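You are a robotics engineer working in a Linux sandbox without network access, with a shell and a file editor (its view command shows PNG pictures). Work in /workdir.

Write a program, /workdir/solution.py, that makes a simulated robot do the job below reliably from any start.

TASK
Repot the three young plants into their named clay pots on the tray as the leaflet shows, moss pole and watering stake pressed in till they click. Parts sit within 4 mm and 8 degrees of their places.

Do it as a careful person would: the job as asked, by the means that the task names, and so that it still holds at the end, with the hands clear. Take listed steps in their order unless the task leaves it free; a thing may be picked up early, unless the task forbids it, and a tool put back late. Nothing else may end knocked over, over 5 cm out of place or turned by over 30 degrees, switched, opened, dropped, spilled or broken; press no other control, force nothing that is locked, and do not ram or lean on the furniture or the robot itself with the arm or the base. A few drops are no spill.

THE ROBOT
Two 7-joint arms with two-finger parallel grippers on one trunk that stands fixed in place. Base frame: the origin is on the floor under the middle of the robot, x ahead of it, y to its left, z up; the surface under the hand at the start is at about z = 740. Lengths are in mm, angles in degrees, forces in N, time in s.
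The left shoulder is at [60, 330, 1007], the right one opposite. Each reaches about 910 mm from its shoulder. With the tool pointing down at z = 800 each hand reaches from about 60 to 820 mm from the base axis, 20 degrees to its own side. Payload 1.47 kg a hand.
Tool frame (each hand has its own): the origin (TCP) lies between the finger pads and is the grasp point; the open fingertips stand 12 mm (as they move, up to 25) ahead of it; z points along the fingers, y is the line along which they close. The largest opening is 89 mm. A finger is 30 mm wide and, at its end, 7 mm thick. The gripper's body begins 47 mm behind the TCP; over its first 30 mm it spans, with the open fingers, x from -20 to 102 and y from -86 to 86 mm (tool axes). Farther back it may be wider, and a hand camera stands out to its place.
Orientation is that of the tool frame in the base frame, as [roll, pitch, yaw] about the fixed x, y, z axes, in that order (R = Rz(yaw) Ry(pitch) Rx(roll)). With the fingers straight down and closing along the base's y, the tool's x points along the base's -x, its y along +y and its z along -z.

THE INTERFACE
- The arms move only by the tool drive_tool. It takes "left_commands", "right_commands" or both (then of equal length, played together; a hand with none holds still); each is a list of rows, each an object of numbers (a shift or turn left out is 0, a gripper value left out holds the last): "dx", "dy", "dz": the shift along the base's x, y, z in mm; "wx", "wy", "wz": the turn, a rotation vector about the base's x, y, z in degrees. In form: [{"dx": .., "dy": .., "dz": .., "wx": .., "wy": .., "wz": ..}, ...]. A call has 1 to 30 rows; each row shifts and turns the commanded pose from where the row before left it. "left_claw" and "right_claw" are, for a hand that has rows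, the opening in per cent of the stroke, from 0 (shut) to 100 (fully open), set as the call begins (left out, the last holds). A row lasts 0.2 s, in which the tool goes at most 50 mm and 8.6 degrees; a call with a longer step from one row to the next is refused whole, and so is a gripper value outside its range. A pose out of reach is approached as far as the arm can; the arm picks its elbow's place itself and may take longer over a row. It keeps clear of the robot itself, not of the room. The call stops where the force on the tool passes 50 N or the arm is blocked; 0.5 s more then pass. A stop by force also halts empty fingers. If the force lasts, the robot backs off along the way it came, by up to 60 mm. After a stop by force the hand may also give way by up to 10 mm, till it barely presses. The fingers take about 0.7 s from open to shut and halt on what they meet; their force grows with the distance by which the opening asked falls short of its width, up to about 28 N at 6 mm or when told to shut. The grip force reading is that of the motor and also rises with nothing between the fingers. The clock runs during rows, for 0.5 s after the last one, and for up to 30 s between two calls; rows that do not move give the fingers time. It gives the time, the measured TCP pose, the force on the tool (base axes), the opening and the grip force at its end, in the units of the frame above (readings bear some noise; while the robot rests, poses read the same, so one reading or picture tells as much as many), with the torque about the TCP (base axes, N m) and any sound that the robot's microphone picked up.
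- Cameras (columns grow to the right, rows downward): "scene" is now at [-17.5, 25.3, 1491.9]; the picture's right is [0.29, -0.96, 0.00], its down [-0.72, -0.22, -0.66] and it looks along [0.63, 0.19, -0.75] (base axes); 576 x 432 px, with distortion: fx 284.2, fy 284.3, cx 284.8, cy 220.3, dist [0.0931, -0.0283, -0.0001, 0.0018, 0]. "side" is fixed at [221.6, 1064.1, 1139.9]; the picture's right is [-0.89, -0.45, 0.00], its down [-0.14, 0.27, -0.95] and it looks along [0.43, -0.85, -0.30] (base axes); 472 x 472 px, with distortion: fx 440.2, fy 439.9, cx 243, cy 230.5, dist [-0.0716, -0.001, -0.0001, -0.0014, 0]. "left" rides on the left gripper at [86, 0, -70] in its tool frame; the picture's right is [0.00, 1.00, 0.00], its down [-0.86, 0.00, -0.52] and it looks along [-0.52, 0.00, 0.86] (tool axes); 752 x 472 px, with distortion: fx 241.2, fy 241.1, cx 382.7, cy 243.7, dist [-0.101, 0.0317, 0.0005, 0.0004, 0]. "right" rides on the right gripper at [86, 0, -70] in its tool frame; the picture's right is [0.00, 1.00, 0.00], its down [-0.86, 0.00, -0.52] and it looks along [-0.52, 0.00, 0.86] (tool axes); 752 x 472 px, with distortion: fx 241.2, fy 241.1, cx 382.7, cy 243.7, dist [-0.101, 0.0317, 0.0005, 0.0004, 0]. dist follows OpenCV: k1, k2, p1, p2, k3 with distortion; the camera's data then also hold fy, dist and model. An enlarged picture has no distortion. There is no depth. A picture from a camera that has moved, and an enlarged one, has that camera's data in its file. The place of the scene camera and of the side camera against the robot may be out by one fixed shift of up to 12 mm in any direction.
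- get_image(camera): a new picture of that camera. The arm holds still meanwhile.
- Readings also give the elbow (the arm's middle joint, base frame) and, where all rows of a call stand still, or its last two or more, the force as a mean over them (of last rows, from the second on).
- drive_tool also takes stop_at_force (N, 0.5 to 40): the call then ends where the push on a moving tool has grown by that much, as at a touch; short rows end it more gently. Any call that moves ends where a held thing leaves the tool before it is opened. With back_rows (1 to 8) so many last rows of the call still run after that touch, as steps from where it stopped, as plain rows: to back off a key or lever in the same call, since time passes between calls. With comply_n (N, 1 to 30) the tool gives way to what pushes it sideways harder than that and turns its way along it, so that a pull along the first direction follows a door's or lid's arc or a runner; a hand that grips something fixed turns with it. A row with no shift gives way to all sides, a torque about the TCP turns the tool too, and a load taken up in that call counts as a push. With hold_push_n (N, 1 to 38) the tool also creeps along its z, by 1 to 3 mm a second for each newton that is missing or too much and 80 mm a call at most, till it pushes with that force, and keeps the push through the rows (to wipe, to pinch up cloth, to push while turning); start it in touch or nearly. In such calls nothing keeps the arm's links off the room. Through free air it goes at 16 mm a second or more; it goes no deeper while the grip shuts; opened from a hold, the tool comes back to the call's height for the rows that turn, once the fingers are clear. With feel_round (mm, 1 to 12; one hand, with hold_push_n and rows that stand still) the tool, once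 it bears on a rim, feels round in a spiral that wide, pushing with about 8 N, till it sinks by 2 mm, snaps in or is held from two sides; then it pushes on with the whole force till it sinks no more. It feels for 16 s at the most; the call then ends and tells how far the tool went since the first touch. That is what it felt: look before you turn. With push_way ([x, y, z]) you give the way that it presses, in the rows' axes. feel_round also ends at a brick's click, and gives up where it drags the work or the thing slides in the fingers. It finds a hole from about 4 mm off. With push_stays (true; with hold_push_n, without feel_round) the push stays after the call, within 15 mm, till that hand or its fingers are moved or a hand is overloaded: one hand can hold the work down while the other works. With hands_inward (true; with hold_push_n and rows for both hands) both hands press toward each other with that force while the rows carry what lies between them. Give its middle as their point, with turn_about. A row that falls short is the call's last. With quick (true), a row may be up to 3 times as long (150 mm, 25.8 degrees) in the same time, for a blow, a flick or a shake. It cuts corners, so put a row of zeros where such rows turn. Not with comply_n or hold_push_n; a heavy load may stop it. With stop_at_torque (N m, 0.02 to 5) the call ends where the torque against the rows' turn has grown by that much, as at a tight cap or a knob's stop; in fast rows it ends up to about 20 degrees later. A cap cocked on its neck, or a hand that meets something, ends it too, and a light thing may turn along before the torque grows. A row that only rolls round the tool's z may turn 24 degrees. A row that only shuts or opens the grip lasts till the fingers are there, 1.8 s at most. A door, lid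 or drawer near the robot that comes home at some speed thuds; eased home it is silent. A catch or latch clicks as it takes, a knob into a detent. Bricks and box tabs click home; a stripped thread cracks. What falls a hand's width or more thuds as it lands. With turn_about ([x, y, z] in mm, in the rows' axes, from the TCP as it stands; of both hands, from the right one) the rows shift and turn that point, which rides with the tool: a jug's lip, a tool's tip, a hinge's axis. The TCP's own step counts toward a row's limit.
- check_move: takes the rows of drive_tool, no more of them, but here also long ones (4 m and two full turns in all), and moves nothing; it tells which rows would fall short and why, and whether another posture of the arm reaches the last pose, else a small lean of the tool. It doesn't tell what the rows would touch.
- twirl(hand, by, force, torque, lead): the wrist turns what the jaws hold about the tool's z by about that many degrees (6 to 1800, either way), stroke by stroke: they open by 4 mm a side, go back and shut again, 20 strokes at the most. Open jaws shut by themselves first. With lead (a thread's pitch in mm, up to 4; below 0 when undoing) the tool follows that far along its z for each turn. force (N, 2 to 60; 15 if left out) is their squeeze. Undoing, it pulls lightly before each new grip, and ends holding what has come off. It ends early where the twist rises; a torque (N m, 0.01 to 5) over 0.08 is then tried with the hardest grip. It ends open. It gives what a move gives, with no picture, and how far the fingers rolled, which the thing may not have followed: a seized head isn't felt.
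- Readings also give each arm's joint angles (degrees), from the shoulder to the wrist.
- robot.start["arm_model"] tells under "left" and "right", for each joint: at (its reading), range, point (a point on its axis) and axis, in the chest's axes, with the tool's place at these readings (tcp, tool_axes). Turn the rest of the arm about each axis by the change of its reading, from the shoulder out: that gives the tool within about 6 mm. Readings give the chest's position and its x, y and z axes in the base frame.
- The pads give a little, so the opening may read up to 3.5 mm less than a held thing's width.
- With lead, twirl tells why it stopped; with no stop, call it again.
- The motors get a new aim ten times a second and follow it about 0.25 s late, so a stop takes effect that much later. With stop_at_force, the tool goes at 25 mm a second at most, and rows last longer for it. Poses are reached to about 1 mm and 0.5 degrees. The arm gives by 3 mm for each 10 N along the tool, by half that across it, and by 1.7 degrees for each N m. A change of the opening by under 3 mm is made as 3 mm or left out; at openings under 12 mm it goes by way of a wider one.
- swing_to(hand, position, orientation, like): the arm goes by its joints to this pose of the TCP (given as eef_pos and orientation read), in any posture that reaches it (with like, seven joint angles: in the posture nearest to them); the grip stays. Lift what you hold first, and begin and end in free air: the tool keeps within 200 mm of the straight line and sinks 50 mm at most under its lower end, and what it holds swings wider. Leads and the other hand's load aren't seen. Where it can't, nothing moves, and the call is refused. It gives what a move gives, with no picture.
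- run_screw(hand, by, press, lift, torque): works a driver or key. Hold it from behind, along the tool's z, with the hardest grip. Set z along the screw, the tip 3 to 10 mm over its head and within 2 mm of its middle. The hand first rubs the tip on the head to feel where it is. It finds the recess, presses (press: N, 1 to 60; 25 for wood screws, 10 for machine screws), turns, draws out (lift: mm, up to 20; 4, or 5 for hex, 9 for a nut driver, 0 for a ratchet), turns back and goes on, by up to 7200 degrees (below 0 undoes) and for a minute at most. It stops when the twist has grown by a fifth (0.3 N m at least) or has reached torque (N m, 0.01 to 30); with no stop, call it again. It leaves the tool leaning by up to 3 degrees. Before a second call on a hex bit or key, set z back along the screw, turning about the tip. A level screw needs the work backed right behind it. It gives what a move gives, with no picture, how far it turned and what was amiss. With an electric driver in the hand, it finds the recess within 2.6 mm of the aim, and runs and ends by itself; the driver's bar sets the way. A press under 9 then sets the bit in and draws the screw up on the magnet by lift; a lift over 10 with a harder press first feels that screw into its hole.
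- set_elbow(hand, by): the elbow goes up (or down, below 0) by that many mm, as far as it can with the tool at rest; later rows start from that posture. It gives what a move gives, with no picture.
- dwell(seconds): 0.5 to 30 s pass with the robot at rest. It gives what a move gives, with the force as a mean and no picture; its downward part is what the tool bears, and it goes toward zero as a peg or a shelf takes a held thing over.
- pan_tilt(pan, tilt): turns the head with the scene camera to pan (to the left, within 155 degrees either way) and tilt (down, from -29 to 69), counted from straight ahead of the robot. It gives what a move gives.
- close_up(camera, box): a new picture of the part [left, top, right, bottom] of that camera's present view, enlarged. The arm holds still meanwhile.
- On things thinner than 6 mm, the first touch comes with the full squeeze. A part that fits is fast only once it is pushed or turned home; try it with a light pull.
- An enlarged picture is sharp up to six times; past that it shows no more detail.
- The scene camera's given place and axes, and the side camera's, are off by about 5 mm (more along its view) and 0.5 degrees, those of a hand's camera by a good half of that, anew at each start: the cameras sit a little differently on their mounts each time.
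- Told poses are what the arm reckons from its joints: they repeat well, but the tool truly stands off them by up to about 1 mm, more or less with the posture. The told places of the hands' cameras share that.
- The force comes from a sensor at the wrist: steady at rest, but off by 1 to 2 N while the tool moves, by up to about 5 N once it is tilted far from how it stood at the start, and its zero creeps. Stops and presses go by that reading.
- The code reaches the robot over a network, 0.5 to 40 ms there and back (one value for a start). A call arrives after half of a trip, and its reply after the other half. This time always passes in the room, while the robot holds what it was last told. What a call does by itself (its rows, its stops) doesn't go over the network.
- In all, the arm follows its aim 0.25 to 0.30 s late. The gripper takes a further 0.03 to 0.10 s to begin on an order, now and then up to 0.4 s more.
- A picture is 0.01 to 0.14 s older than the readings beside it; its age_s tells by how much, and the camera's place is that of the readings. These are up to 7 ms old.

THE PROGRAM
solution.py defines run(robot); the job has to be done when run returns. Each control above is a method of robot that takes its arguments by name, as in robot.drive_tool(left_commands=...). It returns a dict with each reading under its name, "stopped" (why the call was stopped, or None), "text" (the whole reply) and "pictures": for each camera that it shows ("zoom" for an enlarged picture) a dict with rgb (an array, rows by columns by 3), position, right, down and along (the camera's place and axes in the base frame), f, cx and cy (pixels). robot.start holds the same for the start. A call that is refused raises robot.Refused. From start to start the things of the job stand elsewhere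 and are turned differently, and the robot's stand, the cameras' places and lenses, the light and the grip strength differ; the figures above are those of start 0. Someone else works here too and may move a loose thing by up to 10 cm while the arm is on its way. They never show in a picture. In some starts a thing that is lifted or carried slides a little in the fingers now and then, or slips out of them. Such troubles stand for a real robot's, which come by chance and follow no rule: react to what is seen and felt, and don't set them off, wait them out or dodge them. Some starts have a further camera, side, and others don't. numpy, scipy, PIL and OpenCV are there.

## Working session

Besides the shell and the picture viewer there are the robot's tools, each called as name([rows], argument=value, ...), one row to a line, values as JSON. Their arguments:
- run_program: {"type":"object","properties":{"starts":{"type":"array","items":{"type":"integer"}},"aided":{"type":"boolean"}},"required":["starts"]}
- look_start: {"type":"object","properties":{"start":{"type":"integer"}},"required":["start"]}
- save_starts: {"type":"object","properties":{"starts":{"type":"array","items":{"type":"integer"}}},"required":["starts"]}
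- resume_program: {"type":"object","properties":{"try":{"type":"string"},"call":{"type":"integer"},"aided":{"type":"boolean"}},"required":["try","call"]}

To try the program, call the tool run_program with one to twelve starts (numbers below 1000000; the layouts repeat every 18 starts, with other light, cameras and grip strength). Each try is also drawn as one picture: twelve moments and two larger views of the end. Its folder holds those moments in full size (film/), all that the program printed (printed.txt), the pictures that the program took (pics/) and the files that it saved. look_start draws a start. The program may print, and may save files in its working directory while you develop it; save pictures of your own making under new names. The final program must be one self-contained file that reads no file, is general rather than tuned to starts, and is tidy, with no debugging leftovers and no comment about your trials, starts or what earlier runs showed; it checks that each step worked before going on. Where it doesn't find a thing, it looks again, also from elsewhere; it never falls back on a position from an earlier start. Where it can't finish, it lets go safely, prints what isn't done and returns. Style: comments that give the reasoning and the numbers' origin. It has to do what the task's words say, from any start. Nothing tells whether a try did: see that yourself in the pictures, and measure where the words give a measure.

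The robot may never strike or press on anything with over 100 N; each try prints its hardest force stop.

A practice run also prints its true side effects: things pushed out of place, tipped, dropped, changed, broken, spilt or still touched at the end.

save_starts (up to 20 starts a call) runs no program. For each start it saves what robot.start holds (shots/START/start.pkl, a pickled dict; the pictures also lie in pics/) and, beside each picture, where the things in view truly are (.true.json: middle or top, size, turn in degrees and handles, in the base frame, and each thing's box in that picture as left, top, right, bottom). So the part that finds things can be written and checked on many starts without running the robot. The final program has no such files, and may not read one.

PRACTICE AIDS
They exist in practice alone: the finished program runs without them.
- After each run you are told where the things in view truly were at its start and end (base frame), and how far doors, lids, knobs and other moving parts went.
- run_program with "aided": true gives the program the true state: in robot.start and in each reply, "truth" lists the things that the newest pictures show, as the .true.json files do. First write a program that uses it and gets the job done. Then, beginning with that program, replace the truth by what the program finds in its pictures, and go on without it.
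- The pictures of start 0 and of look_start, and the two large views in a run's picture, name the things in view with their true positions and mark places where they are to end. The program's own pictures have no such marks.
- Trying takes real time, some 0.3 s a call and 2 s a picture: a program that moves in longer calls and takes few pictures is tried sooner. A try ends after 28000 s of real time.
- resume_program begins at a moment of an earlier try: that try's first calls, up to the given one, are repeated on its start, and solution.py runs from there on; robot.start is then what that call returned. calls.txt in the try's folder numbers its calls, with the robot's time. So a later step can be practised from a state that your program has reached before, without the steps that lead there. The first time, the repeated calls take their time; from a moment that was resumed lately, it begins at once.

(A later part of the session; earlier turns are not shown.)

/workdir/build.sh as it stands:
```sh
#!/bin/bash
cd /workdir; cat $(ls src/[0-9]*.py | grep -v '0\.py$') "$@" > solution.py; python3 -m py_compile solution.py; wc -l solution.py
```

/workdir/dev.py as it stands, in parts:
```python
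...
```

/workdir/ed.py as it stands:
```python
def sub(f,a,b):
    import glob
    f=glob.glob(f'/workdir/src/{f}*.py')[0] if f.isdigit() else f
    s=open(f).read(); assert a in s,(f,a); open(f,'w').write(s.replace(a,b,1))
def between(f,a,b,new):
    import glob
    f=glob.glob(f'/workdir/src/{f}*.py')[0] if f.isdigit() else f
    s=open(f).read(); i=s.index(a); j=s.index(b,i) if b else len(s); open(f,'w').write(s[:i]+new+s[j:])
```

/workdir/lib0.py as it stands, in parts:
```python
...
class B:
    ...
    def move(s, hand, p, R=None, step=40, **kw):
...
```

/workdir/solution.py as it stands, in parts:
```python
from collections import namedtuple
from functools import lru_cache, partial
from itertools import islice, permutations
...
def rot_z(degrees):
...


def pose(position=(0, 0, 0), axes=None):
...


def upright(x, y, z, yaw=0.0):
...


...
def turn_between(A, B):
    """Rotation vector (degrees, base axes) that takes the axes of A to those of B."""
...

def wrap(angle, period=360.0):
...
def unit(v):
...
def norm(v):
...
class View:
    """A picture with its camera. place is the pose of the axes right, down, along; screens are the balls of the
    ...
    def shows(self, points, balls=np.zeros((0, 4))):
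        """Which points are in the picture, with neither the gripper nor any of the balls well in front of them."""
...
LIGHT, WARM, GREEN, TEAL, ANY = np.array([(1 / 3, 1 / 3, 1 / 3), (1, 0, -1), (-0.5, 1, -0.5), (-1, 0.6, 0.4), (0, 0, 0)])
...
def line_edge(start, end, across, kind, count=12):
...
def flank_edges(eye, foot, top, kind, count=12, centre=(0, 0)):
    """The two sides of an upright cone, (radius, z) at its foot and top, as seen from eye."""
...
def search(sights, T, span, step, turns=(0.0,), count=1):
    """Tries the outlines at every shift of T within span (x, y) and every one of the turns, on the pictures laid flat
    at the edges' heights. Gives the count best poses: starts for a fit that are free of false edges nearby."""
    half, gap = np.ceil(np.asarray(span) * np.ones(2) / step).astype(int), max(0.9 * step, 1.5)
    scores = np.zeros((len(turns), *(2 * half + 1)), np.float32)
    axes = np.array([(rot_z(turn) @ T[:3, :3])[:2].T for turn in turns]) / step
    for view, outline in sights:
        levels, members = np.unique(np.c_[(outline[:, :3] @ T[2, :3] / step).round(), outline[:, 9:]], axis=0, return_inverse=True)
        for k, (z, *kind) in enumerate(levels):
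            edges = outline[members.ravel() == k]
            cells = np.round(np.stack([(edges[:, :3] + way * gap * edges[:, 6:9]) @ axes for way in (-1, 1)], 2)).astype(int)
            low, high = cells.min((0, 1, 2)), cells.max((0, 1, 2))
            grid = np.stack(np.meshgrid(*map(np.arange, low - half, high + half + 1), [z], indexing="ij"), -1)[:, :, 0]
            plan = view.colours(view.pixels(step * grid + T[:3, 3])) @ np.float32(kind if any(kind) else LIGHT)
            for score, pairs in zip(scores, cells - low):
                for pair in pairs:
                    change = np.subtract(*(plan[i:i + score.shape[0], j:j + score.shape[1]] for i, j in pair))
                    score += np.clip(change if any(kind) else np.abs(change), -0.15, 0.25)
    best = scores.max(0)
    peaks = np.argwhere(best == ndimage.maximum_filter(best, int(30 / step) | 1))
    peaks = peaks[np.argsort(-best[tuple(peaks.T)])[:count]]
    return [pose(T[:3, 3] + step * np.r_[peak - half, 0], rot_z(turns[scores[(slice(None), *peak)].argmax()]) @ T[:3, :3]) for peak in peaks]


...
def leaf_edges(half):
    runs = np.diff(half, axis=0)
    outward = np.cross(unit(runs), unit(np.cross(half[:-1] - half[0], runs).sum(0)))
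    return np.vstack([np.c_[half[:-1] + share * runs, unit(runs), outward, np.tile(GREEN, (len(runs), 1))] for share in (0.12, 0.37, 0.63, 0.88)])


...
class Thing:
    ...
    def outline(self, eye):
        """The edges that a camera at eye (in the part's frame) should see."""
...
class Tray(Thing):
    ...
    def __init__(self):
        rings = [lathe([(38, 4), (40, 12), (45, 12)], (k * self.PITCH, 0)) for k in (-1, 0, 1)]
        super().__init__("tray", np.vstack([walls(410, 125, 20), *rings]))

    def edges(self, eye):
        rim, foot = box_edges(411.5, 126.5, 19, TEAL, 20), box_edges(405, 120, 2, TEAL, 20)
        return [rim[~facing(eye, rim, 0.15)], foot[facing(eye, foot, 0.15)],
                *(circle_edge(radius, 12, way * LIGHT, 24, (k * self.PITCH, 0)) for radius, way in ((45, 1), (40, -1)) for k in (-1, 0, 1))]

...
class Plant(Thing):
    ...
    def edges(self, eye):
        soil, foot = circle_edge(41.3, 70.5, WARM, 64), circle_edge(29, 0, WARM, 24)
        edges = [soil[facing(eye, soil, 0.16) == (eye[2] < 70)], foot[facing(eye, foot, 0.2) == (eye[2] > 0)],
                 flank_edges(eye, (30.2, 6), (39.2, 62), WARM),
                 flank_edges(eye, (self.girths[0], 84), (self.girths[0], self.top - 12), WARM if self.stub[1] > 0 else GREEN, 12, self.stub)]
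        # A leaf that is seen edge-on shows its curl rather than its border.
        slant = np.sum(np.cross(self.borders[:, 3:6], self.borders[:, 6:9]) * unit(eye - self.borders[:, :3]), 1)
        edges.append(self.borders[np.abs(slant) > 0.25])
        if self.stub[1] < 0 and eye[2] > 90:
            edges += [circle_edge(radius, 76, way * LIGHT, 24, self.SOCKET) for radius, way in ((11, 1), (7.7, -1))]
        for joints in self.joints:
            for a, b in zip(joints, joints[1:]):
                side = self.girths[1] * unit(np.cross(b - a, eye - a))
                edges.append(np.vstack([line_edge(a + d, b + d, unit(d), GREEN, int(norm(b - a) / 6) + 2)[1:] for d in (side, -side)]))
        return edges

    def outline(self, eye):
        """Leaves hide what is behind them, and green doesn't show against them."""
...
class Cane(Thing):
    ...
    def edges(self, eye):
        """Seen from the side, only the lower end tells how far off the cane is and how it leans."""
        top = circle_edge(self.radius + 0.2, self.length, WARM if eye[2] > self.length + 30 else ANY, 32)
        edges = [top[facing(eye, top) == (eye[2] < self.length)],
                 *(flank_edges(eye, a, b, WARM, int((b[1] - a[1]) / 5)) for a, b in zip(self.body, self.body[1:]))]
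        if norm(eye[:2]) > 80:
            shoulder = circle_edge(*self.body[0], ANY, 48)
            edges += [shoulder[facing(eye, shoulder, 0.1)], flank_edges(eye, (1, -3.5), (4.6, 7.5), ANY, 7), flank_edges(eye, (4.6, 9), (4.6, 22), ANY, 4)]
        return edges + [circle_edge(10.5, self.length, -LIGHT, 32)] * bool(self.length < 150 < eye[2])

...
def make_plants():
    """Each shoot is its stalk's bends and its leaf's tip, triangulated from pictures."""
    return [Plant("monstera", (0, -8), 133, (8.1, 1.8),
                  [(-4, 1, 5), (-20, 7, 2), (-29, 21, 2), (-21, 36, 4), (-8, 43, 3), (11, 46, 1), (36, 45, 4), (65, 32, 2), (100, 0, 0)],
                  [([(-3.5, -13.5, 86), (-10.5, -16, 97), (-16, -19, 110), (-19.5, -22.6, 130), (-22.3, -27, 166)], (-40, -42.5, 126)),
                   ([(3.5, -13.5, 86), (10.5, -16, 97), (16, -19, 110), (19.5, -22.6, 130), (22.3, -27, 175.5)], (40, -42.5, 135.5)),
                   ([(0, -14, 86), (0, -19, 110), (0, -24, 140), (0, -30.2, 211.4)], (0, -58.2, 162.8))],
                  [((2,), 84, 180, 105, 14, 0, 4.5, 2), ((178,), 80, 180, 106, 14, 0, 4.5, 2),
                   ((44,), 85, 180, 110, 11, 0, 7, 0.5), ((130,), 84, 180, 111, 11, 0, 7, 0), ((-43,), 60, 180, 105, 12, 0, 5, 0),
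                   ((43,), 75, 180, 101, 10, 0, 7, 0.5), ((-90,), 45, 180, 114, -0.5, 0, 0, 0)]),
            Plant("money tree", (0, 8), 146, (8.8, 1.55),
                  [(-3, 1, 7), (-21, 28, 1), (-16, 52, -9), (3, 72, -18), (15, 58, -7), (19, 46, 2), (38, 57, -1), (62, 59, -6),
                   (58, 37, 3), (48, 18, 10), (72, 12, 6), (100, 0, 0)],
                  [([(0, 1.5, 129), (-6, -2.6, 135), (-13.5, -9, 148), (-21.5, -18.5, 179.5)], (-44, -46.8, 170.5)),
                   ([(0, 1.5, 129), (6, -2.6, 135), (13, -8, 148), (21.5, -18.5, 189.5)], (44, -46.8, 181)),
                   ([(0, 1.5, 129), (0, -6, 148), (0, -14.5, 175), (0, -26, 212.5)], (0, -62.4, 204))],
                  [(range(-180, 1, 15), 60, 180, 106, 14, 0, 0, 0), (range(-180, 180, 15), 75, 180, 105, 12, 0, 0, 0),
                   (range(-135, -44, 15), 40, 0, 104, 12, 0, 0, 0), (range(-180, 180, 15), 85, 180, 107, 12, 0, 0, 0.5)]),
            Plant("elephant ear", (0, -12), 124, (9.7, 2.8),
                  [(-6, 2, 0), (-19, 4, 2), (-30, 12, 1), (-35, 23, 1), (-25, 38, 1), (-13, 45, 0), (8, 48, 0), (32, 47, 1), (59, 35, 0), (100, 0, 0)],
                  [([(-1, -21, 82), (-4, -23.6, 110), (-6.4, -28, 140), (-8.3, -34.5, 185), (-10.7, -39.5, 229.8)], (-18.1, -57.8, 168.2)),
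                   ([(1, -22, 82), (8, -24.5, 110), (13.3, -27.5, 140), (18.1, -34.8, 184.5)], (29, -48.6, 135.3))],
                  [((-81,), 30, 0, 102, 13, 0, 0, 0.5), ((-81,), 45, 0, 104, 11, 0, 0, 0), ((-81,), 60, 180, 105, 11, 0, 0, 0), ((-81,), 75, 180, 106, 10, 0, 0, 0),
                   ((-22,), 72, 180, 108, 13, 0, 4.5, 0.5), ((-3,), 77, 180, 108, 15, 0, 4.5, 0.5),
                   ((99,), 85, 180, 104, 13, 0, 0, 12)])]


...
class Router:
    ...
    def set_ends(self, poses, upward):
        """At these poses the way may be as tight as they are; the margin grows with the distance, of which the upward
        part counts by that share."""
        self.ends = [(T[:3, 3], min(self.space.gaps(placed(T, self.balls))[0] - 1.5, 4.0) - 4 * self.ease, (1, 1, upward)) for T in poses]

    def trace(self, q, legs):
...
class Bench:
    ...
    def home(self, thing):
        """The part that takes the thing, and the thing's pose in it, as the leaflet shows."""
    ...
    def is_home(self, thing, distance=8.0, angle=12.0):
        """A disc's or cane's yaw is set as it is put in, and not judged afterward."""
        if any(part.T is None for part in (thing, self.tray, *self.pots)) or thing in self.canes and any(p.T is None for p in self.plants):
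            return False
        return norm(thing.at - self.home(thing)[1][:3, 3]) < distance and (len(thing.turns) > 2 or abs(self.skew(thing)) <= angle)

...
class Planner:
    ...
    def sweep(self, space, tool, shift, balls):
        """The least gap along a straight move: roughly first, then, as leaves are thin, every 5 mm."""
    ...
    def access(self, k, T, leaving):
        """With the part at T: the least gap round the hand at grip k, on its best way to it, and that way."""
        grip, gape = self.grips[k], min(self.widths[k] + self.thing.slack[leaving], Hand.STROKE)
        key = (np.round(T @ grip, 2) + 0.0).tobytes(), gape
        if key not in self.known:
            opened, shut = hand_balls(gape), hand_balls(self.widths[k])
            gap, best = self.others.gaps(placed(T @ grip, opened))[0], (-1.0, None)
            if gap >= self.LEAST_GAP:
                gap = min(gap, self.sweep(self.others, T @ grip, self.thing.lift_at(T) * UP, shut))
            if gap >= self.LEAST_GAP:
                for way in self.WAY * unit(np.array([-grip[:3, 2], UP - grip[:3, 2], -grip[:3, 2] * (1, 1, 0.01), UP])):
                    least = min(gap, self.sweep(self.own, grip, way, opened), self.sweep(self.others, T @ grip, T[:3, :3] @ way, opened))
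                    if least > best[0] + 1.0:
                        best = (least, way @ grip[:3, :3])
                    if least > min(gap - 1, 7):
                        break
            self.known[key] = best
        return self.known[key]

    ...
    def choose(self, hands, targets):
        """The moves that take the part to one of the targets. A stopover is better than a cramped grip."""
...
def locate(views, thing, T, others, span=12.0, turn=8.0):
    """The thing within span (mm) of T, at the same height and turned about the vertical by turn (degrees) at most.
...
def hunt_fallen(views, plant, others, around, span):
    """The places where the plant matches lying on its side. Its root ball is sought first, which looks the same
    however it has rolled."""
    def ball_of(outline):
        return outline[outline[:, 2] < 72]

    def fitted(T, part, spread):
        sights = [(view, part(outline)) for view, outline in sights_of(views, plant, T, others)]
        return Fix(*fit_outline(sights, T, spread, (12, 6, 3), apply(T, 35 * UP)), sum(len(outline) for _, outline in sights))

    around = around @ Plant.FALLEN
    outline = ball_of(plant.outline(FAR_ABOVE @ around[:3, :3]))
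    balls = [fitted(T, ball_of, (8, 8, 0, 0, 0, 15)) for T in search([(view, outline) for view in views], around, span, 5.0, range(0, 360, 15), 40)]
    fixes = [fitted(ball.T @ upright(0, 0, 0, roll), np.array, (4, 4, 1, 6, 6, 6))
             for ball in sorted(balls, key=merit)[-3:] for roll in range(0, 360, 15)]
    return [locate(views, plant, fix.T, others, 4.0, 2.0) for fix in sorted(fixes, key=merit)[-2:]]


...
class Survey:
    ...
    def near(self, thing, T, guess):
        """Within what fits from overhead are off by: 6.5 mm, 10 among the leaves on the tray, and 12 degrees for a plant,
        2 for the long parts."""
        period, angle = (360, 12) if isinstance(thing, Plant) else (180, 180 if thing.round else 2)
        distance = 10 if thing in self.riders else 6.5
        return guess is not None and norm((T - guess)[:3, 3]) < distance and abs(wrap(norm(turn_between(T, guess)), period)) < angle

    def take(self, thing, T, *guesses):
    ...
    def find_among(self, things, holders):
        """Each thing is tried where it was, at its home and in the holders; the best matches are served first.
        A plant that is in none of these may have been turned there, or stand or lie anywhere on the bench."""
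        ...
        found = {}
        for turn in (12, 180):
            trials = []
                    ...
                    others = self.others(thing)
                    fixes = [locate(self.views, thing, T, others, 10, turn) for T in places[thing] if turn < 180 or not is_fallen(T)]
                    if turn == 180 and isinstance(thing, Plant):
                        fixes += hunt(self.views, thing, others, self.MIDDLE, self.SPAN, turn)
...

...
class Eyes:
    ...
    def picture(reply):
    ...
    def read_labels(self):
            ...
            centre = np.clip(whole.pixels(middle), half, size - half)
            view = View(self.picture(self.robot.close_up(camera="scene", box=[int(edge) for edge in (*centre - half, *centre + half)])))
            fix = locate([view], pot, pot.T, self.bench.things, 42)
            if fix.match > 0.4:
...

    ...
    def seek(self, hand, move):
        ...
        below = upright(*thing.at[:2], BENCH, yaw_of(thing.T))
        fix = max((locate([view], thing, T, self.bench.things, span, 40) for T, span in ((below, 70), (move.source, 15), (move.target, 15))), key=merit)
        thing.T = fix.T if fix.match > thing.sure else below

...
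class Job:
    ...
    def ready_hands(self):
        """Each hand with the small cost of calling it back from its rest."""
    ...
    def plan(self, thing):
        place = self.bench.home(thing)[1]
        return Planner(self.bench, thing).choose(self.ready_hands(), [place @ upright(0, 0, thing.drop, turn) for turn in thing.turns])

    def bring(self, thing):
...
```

```bash
cd /workdir && cat > e14.py <<'E'
from ed import *
sub('10','from collections import namedtuple\n','''"""Repots the three young plants as the leaflet shows.

The leaflet's steps: the pots into the tray's rings (from the left: terracotta, cream, slate; labels to the front),
a drain disc into each with its peg up, the plants (monstera, money tree, elephant ear), then the moss pole into the
monstera's socket and the watering stake into the elephant ear's, each pressed till it clicks.

The program keeps a model of every part and fits its outline to the hand cameras' pictures: from overhead for the
whole bench, and from close by before each grip and after each release. Every move is rehearsed on a model of the
arm, and its last stretch is felt for. After any trouble the hands are freed, the bench is surveyed anew, and what
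is still open is taken up again.
"""

from collections import namedtuple
''')
sub('45','''        levels, members = np.unique(np.c_[(outline[:, :3] @ T[2, :3] / step).round(), outline[:, 9:]], axis=0, return_inverse=True)
''','''        heights = (outline[:, :3] @ T[2, :3] / step).round()
        levels, members = np.unique(np.c_[heights, outline[:, 9:]], axis=0, return_inverse=True)
''')
sub('45','''    return [pose(T[:3, 3] + step * np.r_[peak - half, 0], rot_z(turns[scores[(slice(None), *peak)].argmax()]) @ T[:3, :3]) for peak in peaks]''',
'''    yaws = np.array(turns)[scores.argmax(0)]
    return [pose(T[:3, 3] + step * np.r_[peak - half, 0], rot_z(yaws[tuple(peak)]) @ T[:3, :3]) for peak in peaks]''')
sub('50','''np.tile(GREEN, (len(runs), 1))] for share in (0.12''','''np.tile(GREEN, (len(runs), 1))]
                      for share in (0.12''')
sub('50','''(k * self.PITCH, 0)) for radius, way in ((45, 1)''','''(k * self.PITCH, 0))
                  for radius, way in ((45, 1)''')
sub('50','''        edges = [soil[facing''','''        bark = WARM if self.stub[1] > 0 else GREEN
        edges = [soil[facing''')
sub('50','''WARM if self.stub[1] > 0 else GREEN, 12, self.stub)]''','''bark, 12, self.stub)]''')
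sub('50','''                edges.append(np.vstack([line_edge(a + d, b + d, unit(d), GREEN, int(norm(b - a) / 6) + 2)[1:] for d in (side, -side)]))
''','''                edges += [line_edge(a + d, b + d, unit(d), GREEN, int(norm(b - a) / 6) + 2)[1:] for d in (side, -side)]
''')
sub('50','''0.1)], flank_edges(eye, (1, -3.5)''','''0.1)],
                      flank_edges(eye, (1, -3.5)''')
sub('50','''(11, 46, 1), (36, 45, 4), (65''','''(11, 46, 1), (36, 45, 4),
                   (65''')
sub('50','''(-19.5, -22.6, 130), (-22.3, -27, 166)], (-40''','''(-19.5, -22.6, 130), (-22.3, -27, 166)],
                    (-40''')
sub('50','''(22.3, -27, 175.5)], (40''','''(22.3, -27, 175.5)],
                    (40''')
sub('50','''(8, 48, 0), (32, 47, 1), (59''','''(8, 48, 0), (32, 47, 1),
                   (59''')
sub('50','''(-10.7, -39.5, 229.8)], (-18.1''','''(-10.7, -39.5, 229.8)],
                    (-18.1''')
sub('50','''11, 0, 0, 0), ((-81,), 60, 180, 105, 11, 0, 0, 0), ((-81,), 75''','''11, 0, 0, 0),
                   ((-81,), 60, 180, 105, 11, 0, 0, 0), ((-81,), 75''')
sub('50','''    """Each shoot is its stalk's bends and its leaf's tip, triangulated from pictures."""''','''    """Each plant: its stub's place and top, the radii of stub and stalks, the leaf's blade, the shoots and the holds.
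    A shoot is its stalk's bends and its leaf's tip, triangulated from pictures. A hold is a way for the fingers between
    the stalks: azimuths, tilt, roll, height, how far the tips pass the stub, shift aside, lean, and dislike."""''')
sub('60','''4 * self.ease, (1, 1, upward)) for T in poses]''','''4 * self.ease, (1, 1, upward))
                     for T in poses]''')
sub('70','''        if any(part.T is None for part in (thing, self.tray, *self.pots)) or thing in self.canes and any(p.T is None for p in self.plants):
''','''        if any(part.T is None for part in (thing, self.tray, *self.pots, *(self.plants if thing in self.canes else ()))):
''')
sub('70','''opened), self.sweep(self.others, T @ grip, T[:3, :3] @ way, opened))''','''opened),
                                self.sweep(self.others, T @ grip, T[:3, :3] @ way, opened))''')
sub('74','''    balls = [fitted(T, ball_of, (8, 8, 0, 0, 0, 15)) for T in search([(view, outline) for view in views], around, span, 5.0, range(0, 360, 15), 40)]
''','''    starts = search([(view, outline) for view in views], around, span, 5.0, range(0, 360, 15), 40)
    balls = [fitted(T, ball_of, (8, 8, 0, 0, 0, 15)) for T in starts]
''')
sub('76','''        return guess is not None and norm((T - guess)[:3, 3]) < distance and abs(wrap(norm(turn_between(T, guess)), period)) < angle
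''','''        return (guess is not None and norm((T - guess)[:3, 3]) < distance
                and abs(wrap(norm(turn_between(T, guess)), period)) < angle)
''')
sub('76','''10, turn) for T in places[thing] if turn''','''10, turn)
                             for T in places[thing] if turn''')
sub('78','''            view = View(self.picture(self.robot.close_up(camera="scene", box=[int(edge) for edge in (*centre - half, *centre + half)])))
''','''            box = [int(edge) for edge in (*centre - half, *centre + half)]
            view = View(self.picture(self.robot.close_up(camera="scene", box=box)))
''')
sub('78','''        fix = max((locate([view], thing, T, self.bench.things, span, 40) for T, span in ((below, 70), (move.source, 15), (move.target, 15))), key=merit)
''','''        places = ((below, 70), (move.source, 15), (move.target, 15))
        fix = max((locate([view], thing, T, self.bench.things, span, 40) for T, span in places), key=merit)
''')
sub('80','''        place = self.bench.home(thing)[1]
        return Planner(self.bench, thing).choose(self.ready_hands(), [place @ upright(0, 0, thing.drop, turn) for turn in thing.turns])
''','''        targets = [self.bench.home(thing)[1] @ upright(0, 0, thing.drop, turn) for turn in thing.turns]
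        return Planner(self.bench, thing).choose(self.ready_hands(), targets)
''')
E
python3 e14.py && ./build.sh && awk 'length>130' solution.py | wc -l; timeout 500 python3 t10.py 0 | cut -c1-200; ./build.sh log_tail.py
```

```text
2219 solution.py
0
start 0  terr L0/10 ;  crea L30/10 ;  slat L135/10 ;  drai L0/8 ;  drai L30/8 ;  drai L0/8 ;  elep L-81/30 ;  mone R15/75 STOP;  mone L45/75 ;  mons R45/75 STOP;  mons L-90/45 STOP;  mons L45/85 ;  mo
   cpu 65 t 559
2290 solution.py
```

run_program(starts=[30,32,38,39,40,41,42,43], aided=true)

```text
start 30: the program ran to its end; ended at 720 s after 380 calls; force stops 0; side effects: none; picture: runs/033_start30/film.png
truly, at the start (base frame, mm): windowsill tray middle [716.0, 187.0, 750.0], turned -87.0 degrees; terracotta windowsill pot middle [729.0, 558.0, 790.0], turned 3.0 degrees; drain disc middle [463.0, 223.0, 755.0], turned -141.0 degrees; young monstera middle [748.0, -114.0, 861.0], turned 8.0 degrees; cream windowsill pot middle [533.0, 644.0, 790.0], turned 117.0 degrees; drain disc middle [573.0, 132.0, 755.0], turned 23.0 degrees; young money tree middle [634.0, -131.0, 856.0], turned 8.0 degrees; slate windowsill pot middle [515.0, 463.0, 790.0], turned -36.0 degrees; drain disc middle [470.0, 329.0, 755.0], turned 152.0 degrees; young elephant ear middle [520.0, -145.0, 872.0], turned 8.0 degrees; moss pole middle [564.0, 4.0, 857.0], turned -104.0 degrees; watering stake middle [506.0, 19.0, 808.0], turned -104.0 degrees; nursery pack middle [633.0, -121.0, 777.0], turned -82.0 degrees; cedar slat middle [525.0, -415.0, 750.0], turned -88.0 degrees; cane block middle [535.0, 11.0, 759.0], turned -104.0 degrees; cedar slat middle [577.0, -419.0, 750.0], turned -91.0 degrees
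truly, at the end (base frame, mm): windowsill tray middle [716.0, 187.0, 750.0], turned -87.0 degrees; terracotta windowsill pot middle [709.0, 323.0, 794.0], turned -89.0 degrees; drain disc middle [720.0, 186.0, 764.0], turned -115.0 degrees; young monstera middle [701.0, 322.0, 869.0], turned -86.0 degrees; cream windowsill pot middle [716.0, 186.0, 794.0], turned 96.0 degrees; drain disc middle [726.0, 50.0, 764.0], turned 31.0 degrees; young money tree middle [706.0, 188.0, 865.0], turned -87.0 degrees; slate windowsill pot middle [723.0, 51.0, 794.0], turned -89.0 degrees; drain disc middle [710.0, 324.0, 764.0], turned 156.0 degrees; young elephant ear middle [726.0, 43.0, 881.0], turned 23.0 degrees; moss pole middle [731.0, 324.0, 908.0], turned -104.0 degrees; watering stake middle [714.0, 72.0, 859.0], turned -66.0 degrees
Looking again, as the drain disc for the cream pot is not where it was.
All three plants are repotted.

start 32: the program ran to its end; ended at 744 s after 379 calls; force stops 0; side effects: none; picture: runs/033_start32/film.png
truly, at the start (base frame, mm): windowsill tray middle [732.0, 227.0, 750.0], turned -94.0 degrees; terracotta windowsill pot middle [732.0, 550.0, 790.0], turned 111.0 degrees; drain disc middle [560.0, 333.0, 755.0], turned 58.0 degrees; young monstera middle [776.0, -90.0, 861.0], turned 20.0 degrees; cream windowsill pot middle [532.0, 650.0, 790.0], turned 7.0 degrees; drain disc middle [572.0, 142.0, 755.0], turned -51.0 degrees; young money tree middle [669.0, -130.0, 856.0], turned 20.0 degrees; slate windowsill pot middle [511.0, 481.0, 790.0], turned 98.0 degrees; drain disc middle [421.0, 128.0, 755.0], turned 77.0 degrees; young elephant ear middle [560.0, -167.0, 872.0], turned 20.0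 degrees; moss pole middle [572.0, 45.0, 857.0], turned -89.0 degrees; watering stake middle [512.0, 44.0, 808.0], turned -89.0 degrees; cane block middle [542.0, 44.0, 759.0], turned -89.0 degrees; nursery pack middle [665.0, -120.0, 777.0], turned -70.0 degrees; cedar slat middle [525.0, -415.0, 750.0], turned -88.0 degrees; cedar slat middle [577.0, -419.0, 750.0], turned -91.0 degrees
truly, at the end (base frame, mm): windowsill tray middle [732.0, 227.0, 750.0], turned -94.0 degrees; terracotta windowsill pot middle [739.0, 362.0, 794.0], turned 88.0 degrees; drain disc middle [742.0, 363.0, 764.0], turned 60.0 degrees; young monstera middle [732.0, 366.0, 869.0], turned -91.0 degrees; cream windowsill pot middle [732.0, 226.0, 794.0], turned -95.0 degrees; drain disc middle [733.0, 226.0, 764.0], turned -33.0 degrees; young money tree middle [723.0, 226.0, 865.0], turned -94.0 degrees; slate windowsill pot middle [724.0, 93.0, 794.0], turned 86.0 degrees; drain disc middle [726.0, 96.0, 764.0], turned 53.0 degrees; young elephant ear middle [729.0, 84.0, 881.0], turned 15.0 degrees; moss pole middle [763.0, 365.0, 908.0], turned -61.0 degrees; watering stake middle [721.0, 114.0, 859.0], turned -56.0 degrees
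Looking again, as the money tree did not come along as it was taken.
All three plants are repotted.

start 38: the program ran to its end; ended at 735 s after 410 calls; force stops 0; side effects: none; picture: runs/033_start38/film.png
truly, at the start (base frame, mm): windowsill tray middle [707.0, 206.0, 750.0], turned -90.0 degrees; terracotta windowsill pot middle [707.0, 539.0, 790.0], turned 10.0 degrees; drain disc middle [494.0, 525.0, 755.0], turned 143.0 degrees; young monstera middle [812.0, -101.0, 861.0], turned 5.0 degrees; cream windowsill pot middle [495.0, 410.0, 790.0], turned -89.0 degrees; drain disc middle [567.0, 211.0, 755.0], turned 15.0 degrees; young money tree middle [698.0, -113.0, 856.0], turned 5.0 degrees; slate windowsill pot middle [416.0, 256.0, 790.0], turned -56.0 degrees; drain disc middle [453.0, 123.0, 755.0], turned 149.0 degrees; young elephant ear middle [583.0, -123.0, 872.0], turned 5.0 degrees; moss pole middle [594.0, 27.0, 857.0], turned -96.0 degrees; watering stake middle [534.0, 33.0, 808.0], turned -96.0 degrees; cane block middle [564.0, 30.0, 759.0], turned -96.0 degrees; nursery pack middle [697.0, -103.0, 777.0], turned -85.0 degrees; cedar slat middle [525.0, -415.0, 750.0], turned -88.0 degrees; cedar slat middle [577.0, -419.0, 750.0], turned -91.0 degrees
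truly, at the end (base frame, mm): windowsill tray middle [707.0, 206.0, 750.0], turned -90.0 degrees; terracotta windowsill pot middle [709.0, 342.0, 794.0], turned 87.0 degrees; drain disc middle [712.0, 341.0, 764.0], turned 151.0 degrees; young monstera middle [699.0, 342.0, 869.0], turned -92.0 degrees; cream windowsill pot middle [707.0, 207.0, 794.0], turned -88.0 degrees; drain disc middle [709.0, 206.0, 764.0], turned 28.0 degrees; young money tree middle [697.0, 207.0, 865.0], turned -90.0 degrees; slate windowsill pot middle [707.0, 71.0, 794.0], turned -93.0 degrees; young elephant ear middle [711.0, 63.0, 881.0], turned 21.0 degrees; moss pole middle [730.0, 340.0, 908.0], turned -62.0 degrees; watering stake middle [700.0, 92.0, 859.0], turned -70.0 degrees
Looking again, as the monstera did not come along as it was taken.
All three plants are repotted.

start 39: the program ran to its end; ended at 801 s after 414 calls; force stops 0; side effects: none; picture: runs/033_start39/film.png
truly, at the start (base frame, mm): windowsill tray middle [734.0, 100.0, 750.0], turned -93.0 degrees; terracotta windowsill pot middle [733.0, 515.0, 790.0], turned -88.0 degrees; drain disc middle [579.0, 96.0, 755.0], turned -100.0 degrees; young monstera middle [748.0, -232.0, 861.0], turned -3.0 degrees; cream windowsill pot middle [553.0, 427.0, 790.0], turned -30.0 degrees; drain disc middle [506.0, 4.0, 755.0], turned -85.0 degrees; young money tree middle [634.0, -226.0, 856.0], turned -3.0 degrees; slate windowsill pot middle [472.0, 270.0, 790.0], turned -103.0 degrees; drain disc middle [452.0, 136.0, 755.0], turned -75.0 degrees; young elephant ear middle [519.0, -218.0, 872.0], turned -3.0 degrees; moss pole middle [594.0, -109.0, 857.0], turned -101.0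 degrees; watering stake middle [535.0, -98.0, 808.0], turned -101.0 degrees; cane block middle [565.0, -104.0, 759.0], turned -101.0 degrees; nursery pack middle [634.0, -216.0, 777.0], turned -93.0 degrees
truly, at the end (base frame, mm): windowsill tray middle [735.0, 100.0, 750.0], turned -93.0 degrees; terracotta windowsill pot middle [741.0, 234.0, 794.0], turned -94.0 degrees; drain disc middle [735.0, 99.0, 764.0], turned -92.0 degrees; young monstera middle [733.0, 237.0, 869.0], turned -90.0 degrees; cream windowsill pot middle [734.0, 101.0, 794.0], turned -93.0 degrees; drain disc middle [729.0, -36.0, 764.0], turned -89.0 degrees; young money tree middle [724.0, 101.0, 865.0], turned -93.0 degrees; slate windowsill pot middle [728.0, -36.0, 794.0], turned -93.0 degrees; drain disc middle [743.0, 235.0, 764.0], turned -61.0 degrees; young elephant ear middle [732.0, -44.0, 881.0], turned 21.0 degrees; moss pole middle [764.0, 237.0, 908.0], turned -77.0 degrees; watering stake middle [722.0, -15.0, 859.0], turned -103.0 degrees
Looking again, as the money tree is not where it was.
All three plants are repotted.

start 40: the program ran to its end; ended at 726 s after 381 calls; force stops 0; side effects: none; picture: runs/033_start40/film.png
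truly, at the start (base frame, mm): windowsill tray middle [726.0, 153.0, 750.0], turned -89.0 degrees; terracotta windowsill pot middle [681.0, 556.0, 790.0], turned 20.0 degrees; drain disc middle [586.0, 183.0, 755.0], turned 4.0 degrees; young monstera middle [715.0, -182.0, 861.0], turned 12.0 degrees; cream windowsill pot middle [395.0, 428.0, 790.0], turned 117.0 degrees; drain disc middle [494.0, 128.0, 755.0], turned 69.0 degrees; young money tree middle [604.0, -207.0, 856.0], turned 12.0 degrees; slate windowsill pot middle [459.0, 266.0, 790.0], turned -101.0 degrees; drain disc middle [584.0, 66.0, 755.0], turned -17.0 degrees; young elephant ear middle [491.0, -230.0, 872.0], turned 12.0 degrees; moss pole middle [524.0, -30.0, 857.0], turned -84.0 degrees; watering stake middle [464.0, -36.0, 808.0], turned -84.0 degrees; nursery pack middle [602.0, -197.0, 777.0], turned -78.0 degrees; cane block middle [494.0, -33.0, 759.0], turned -84.0 degrees; cedar slat middle [577.0, -519.0, 750.0], turned -91.0 degrees; cedar slat middle [525.0, -515.0, 750.0], turned -88.0 degrees
truly, at the end (base frame, mm): windowsill tray middle [726.0, 153.0, 750.0], turned -89.0 degrees; terracotta windowsill pot middle [723.0, 288.0, 794.0], turned 90.0 degrees; drain disc middle [723.0, 289.0, 764.0], turned 3.0 degrees; young monstera middle [714.0, 288.0, 869.0], turned -87.0 degrees; cream windowsill pot middle [725.0, 154.0, 794.0], turned 91.0 degrees; drain disc middle [725.0, 157.0, 764.0], turned 92.0 degrees; young money tree middle [715.0, 154.0, 865.0], turned -89.0 degrees; slate windowsill pot middle [728.0, 16.0, 794.0], turned -91.0 degrees; drain disc middle [729.0, 15.0, 764.0], turned -30.0 degrees; young elephant ear middle [733.0, 7.0, 881.0], turned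 20.0 degrees; moss pole middle [744.0, 290.0, 908.0], turned -71.0 degrees; watering stake middle [722.0, 36.0, 859.0], turned -67.0 degrees
truly, parts that move: brown carton right wall turns from 90 (shut) to 0 (open) degrees: 2 at the start, 2 to 2 on the way, 2 at the end
Looking again, as the money tree is not where it was.
All three plants are repotted.

start 41: the program ran to its end; ended at 731 s after 381 calls; force stops 0; side effects: none; picture: runs/033_start41/film.png
truly, at the start (base frame, mm): windowsill tray middle [708.0, 243.0, 750.0], turned -88.0 degrees; terracotta windowsill pot middle [683.0, 608.0, 790.0], turned -29.0 degrees; drain disc middle [537.0, 303.0, 755.0], turned -140.0 degrees; young monstera middle [811.0, -164.0, 861.0], turned -21.0 degrees; cream windowsill pot middle [477.0, 608.0, 790.0], turned -3.0 degrees; drain disc middle [397.0, 219.0, 755.0], turned 0.0 degrees; young money tree middle [704.0, -123.0, 856.0], turned -21.0 degrees; slate windowsill pot middle [456.0, 458.0, 790.0], turned -176.0 degrees; drain disc middle [492.0, -24.0, 755.0], turned -13.0 degrees; young elephant ear middle [597.0, -80.0, 872.0], turned -21.0 degrees; moss pole middle [535.0, 137.0, 857.0], turned -99.0 degrees; watering stake middle [476.0, 146.0, 808.0], turned -99.0 degrees; cane block middle [505.0, 141.0, 759.0], turned -99.0 degrees; nursery pack middle [708.0, -114.0, 777.0], turned -111.0 degrees; cedar slat middle [525.0, -415.0, 750.0], turned -88.0 degrees; cedar slat middle [577.0, -419.0, 750.0], turned -91.0 degrees
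truly, at the end (base frame, mm): windowsill tray middle [708.0, 243.0, 750.0], turned -88.0 degrees; terracotta windowsill pot middle [703.0, 380.0, 794.0], turned -85.0 degrees; drain disc middle [703.0, 378.0, 764.0], turned -152.0 degrees; young monstera middle [695.0, 380.0, 869.0], turned -89.0 degrees; cream windowsill pot middle [708.0, 242.0, 794.0], turned -89.0 degrees; drain disc middle [707.0, 244.0, 764.0], turned 64.0 degrees; young money tree middle [699.0, 243.0, 865.0], turned -89.0 degrees; slate windowsill pot middle [713.0, 107.0, 794.0], turned 90.0 degrees; drain disc middle [712.0, 107.0, 764.0], turned 9.0 degrees; young elephant ear middle [717.0, 98.0, 881.0], turned 21.0 degrees; moss pole middle [726.0, 380.0, 908.0], turned -86.0 degrees; watering stake middle [706.0, 126.0, 859.0], turned -83.0 degrees
Looking again, as the drain disc for the terracotta pot is not where it was.
solution.py:429: RuntimeWarning: Mean of empty slice.
  return float(np.concatenate(marks).mean())
  ret = ret.dtype.type(ret / rcount)
All three plants are repotted.

start 42: the program ran to its end; ended at 1003 s after 500 calls; force stops 0; side effects: none; picture: runs/033_start42/film.png
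truly, at the start (base frame, mm): windowsill tray middle [708.0, 133.0, 750.0], turned -90.0 degrees; terracotta windowsill pot middle [708.0, 437.0, 790.0], turned 170.0 degrees; drain disc middle [379.0, 15.0, 755.0], turned -104.0 degrees; young monstera middle [682.0, -172.0, 861.0], turned 6.0 degrees; cream windowsill pot middle [439.0, 461.0, 790.0], turned 96.0 degrees; drain disc middle [557.0, 98.0, 755.0], turned 175.0 degrees; young money tree middle [568.0, -186.0, 856.0], turned 6.0 degrees; slate windowsill pot middle [523.0, 264.0, 790.0], turned 46.0 degrees; drain disc middle [860.0, -30.0, 755.0], turned 93.0 degrees; young elephant ear middle [453.0, -197.0, 872.0], turned 6.0 degrees; moss pole middle [586.0, -40.0, 857.0], turned -99.0 degrees; watering stake middle [527.0, -31.0, 808.0], turned -99.0 degrees; nursery pack middle [567.0, -176.0, 777.0], turned -84.0 degrees; cane block middle [556.0, -36.0, 759.0], turned -99.0 degrees; cedar slat middle [525.0, -515.0, 750.0], turned -88.0 degrees
truly, at the end (base frame, mm): windowsill tray middle [708.0, 133.0, 750.0], turned -90.0 degrees; terracotta windowsill pot middle [708.0, 270.0, 794.0], turned 91.0 degrees; drain disc middle [704.0, 136.0, 766.0], turned -92.0 degrees; young monstera middle [682.0, -172.0, 861.0], turned 6.0 degrees; cream windowsill pot middle [708.0, 135.0, 794.0], turned 91.0 degrees; drain disc middle [709.0, 271.0, 764.0], turned -180.0 degrees; young money tree middle [548.0, 104.0, 848.0], turned -100.0 degrees; slate windowsill pot middle [708.0, -1.0, 794.0], turned 91.0 degrees; drain disc middle [712.0, 128.0, 774.0], turned 139.0 degrees; young elephant ear middle [709.0, -8.0, 873.0], turned 20.0 degrees; moss pole middle [586.0, -40.0, 857.0], turned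 -99.0 degrees; watering stake middle [527.0, -31.0, 808.0], turned -99.0 degrees
truly, parts that move: brown carton right bottom flap turns from 90 (shut) to 0 (open) degrees: -0 at the start, -0 to -0 on the way, -0 at the end
Looking again, as the drain disc for the slate pot slipped out of the fingers.
Looking again, as the elephant ear does not go into its place.
Looking again, as the elephant ear does not go into its place.
Looking again, as the money tree did not come along as it was taken.
Looking again, as the money tree does not go into its place.
Looking again, as the money tree does not go into its place.
Looking again, as the money tree does not go into its place.
Not in place: money tree, monstera, moss pole, watering stake.

start 43: the program ran to its end; ended at 677 s after 357 calls; force stops 0; side effects: none; picture: runs/033_start43/film.png
truly, at the start (base frame, mm): windowsill tray middle [729.0, 95.0, 750.0], turned -91.0 degrees; terracotta windowsill pot middle [722.0, 425.0, 790.0], turned 166.0 degrees; drain disc middle [593.0, 136.0, 755.0], turned -7.0 degrees; young monstera middle [831.0, -211.0, 861.0], turned 13.0 degrees; cream windowsill pot middle [599.0, 571.0, 790.0], turned 5.0 degrees; drain disc middle [599.0, 456.0, 755.0], turned -111.0 degrees; young money tree middle [720.0, -239.0, 856.0], turned 13.0 degrees; slate windowsill pot middle [493.0, 253.0, 790.0], turned 94.0 degrees; drain disc middle [552.0, 41.0, 755.0], turned -136.0 degrees; young elephant ear middle [608.0, -264.0, 872.0], turned 13.0 degrees; moss pole middle [542.0, -58.0, 857.0], turned -86.0 degrees; watering stake middle [482.0, -63.0, 808.0], turned -86.0 degrees; cane block middle [512.0, -60.0, 759.0], turned -86.0 degrees
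truly, at the end (base frame, mm): windowsill tray middle [729.0, 95.0, 750.0], turned -91.0 degrees; terracotta windowsill pot middle [731.0, 231.0, 794.0], turned 88.0 degrees; drain disc middle [726.0, 94.0, 764.0], turned -3.0 degrees; young monstera middle [722.0, 233.0, 869.0], turned -89.0 degrees; cream windowsill pot middle [728.0, 95.0, 794.0], turned -92.0 degrees; drain disc middle [732.0, 231.0, 764.0], turned -119.0 degrees; young money tree middle [719.0, 96.0, 865.0], turned -94.0 degrees; slate windowsill pot middle [725.0, -41.0, 794.0], turned 91.0 degrees; drain disc middle [725.0, -42.0, 764.0], turned -153.0 degrees; young elephant ear middle [727.0, -51.0, 881.0], turned 20.0 degrees; moss pole middle [753.0, 233.0, 908.0], turned -60.0 degrees; watering stake middle [717.0, -21.0, 859.0], turned -70.0 degrees
All three plants are repotted.
```

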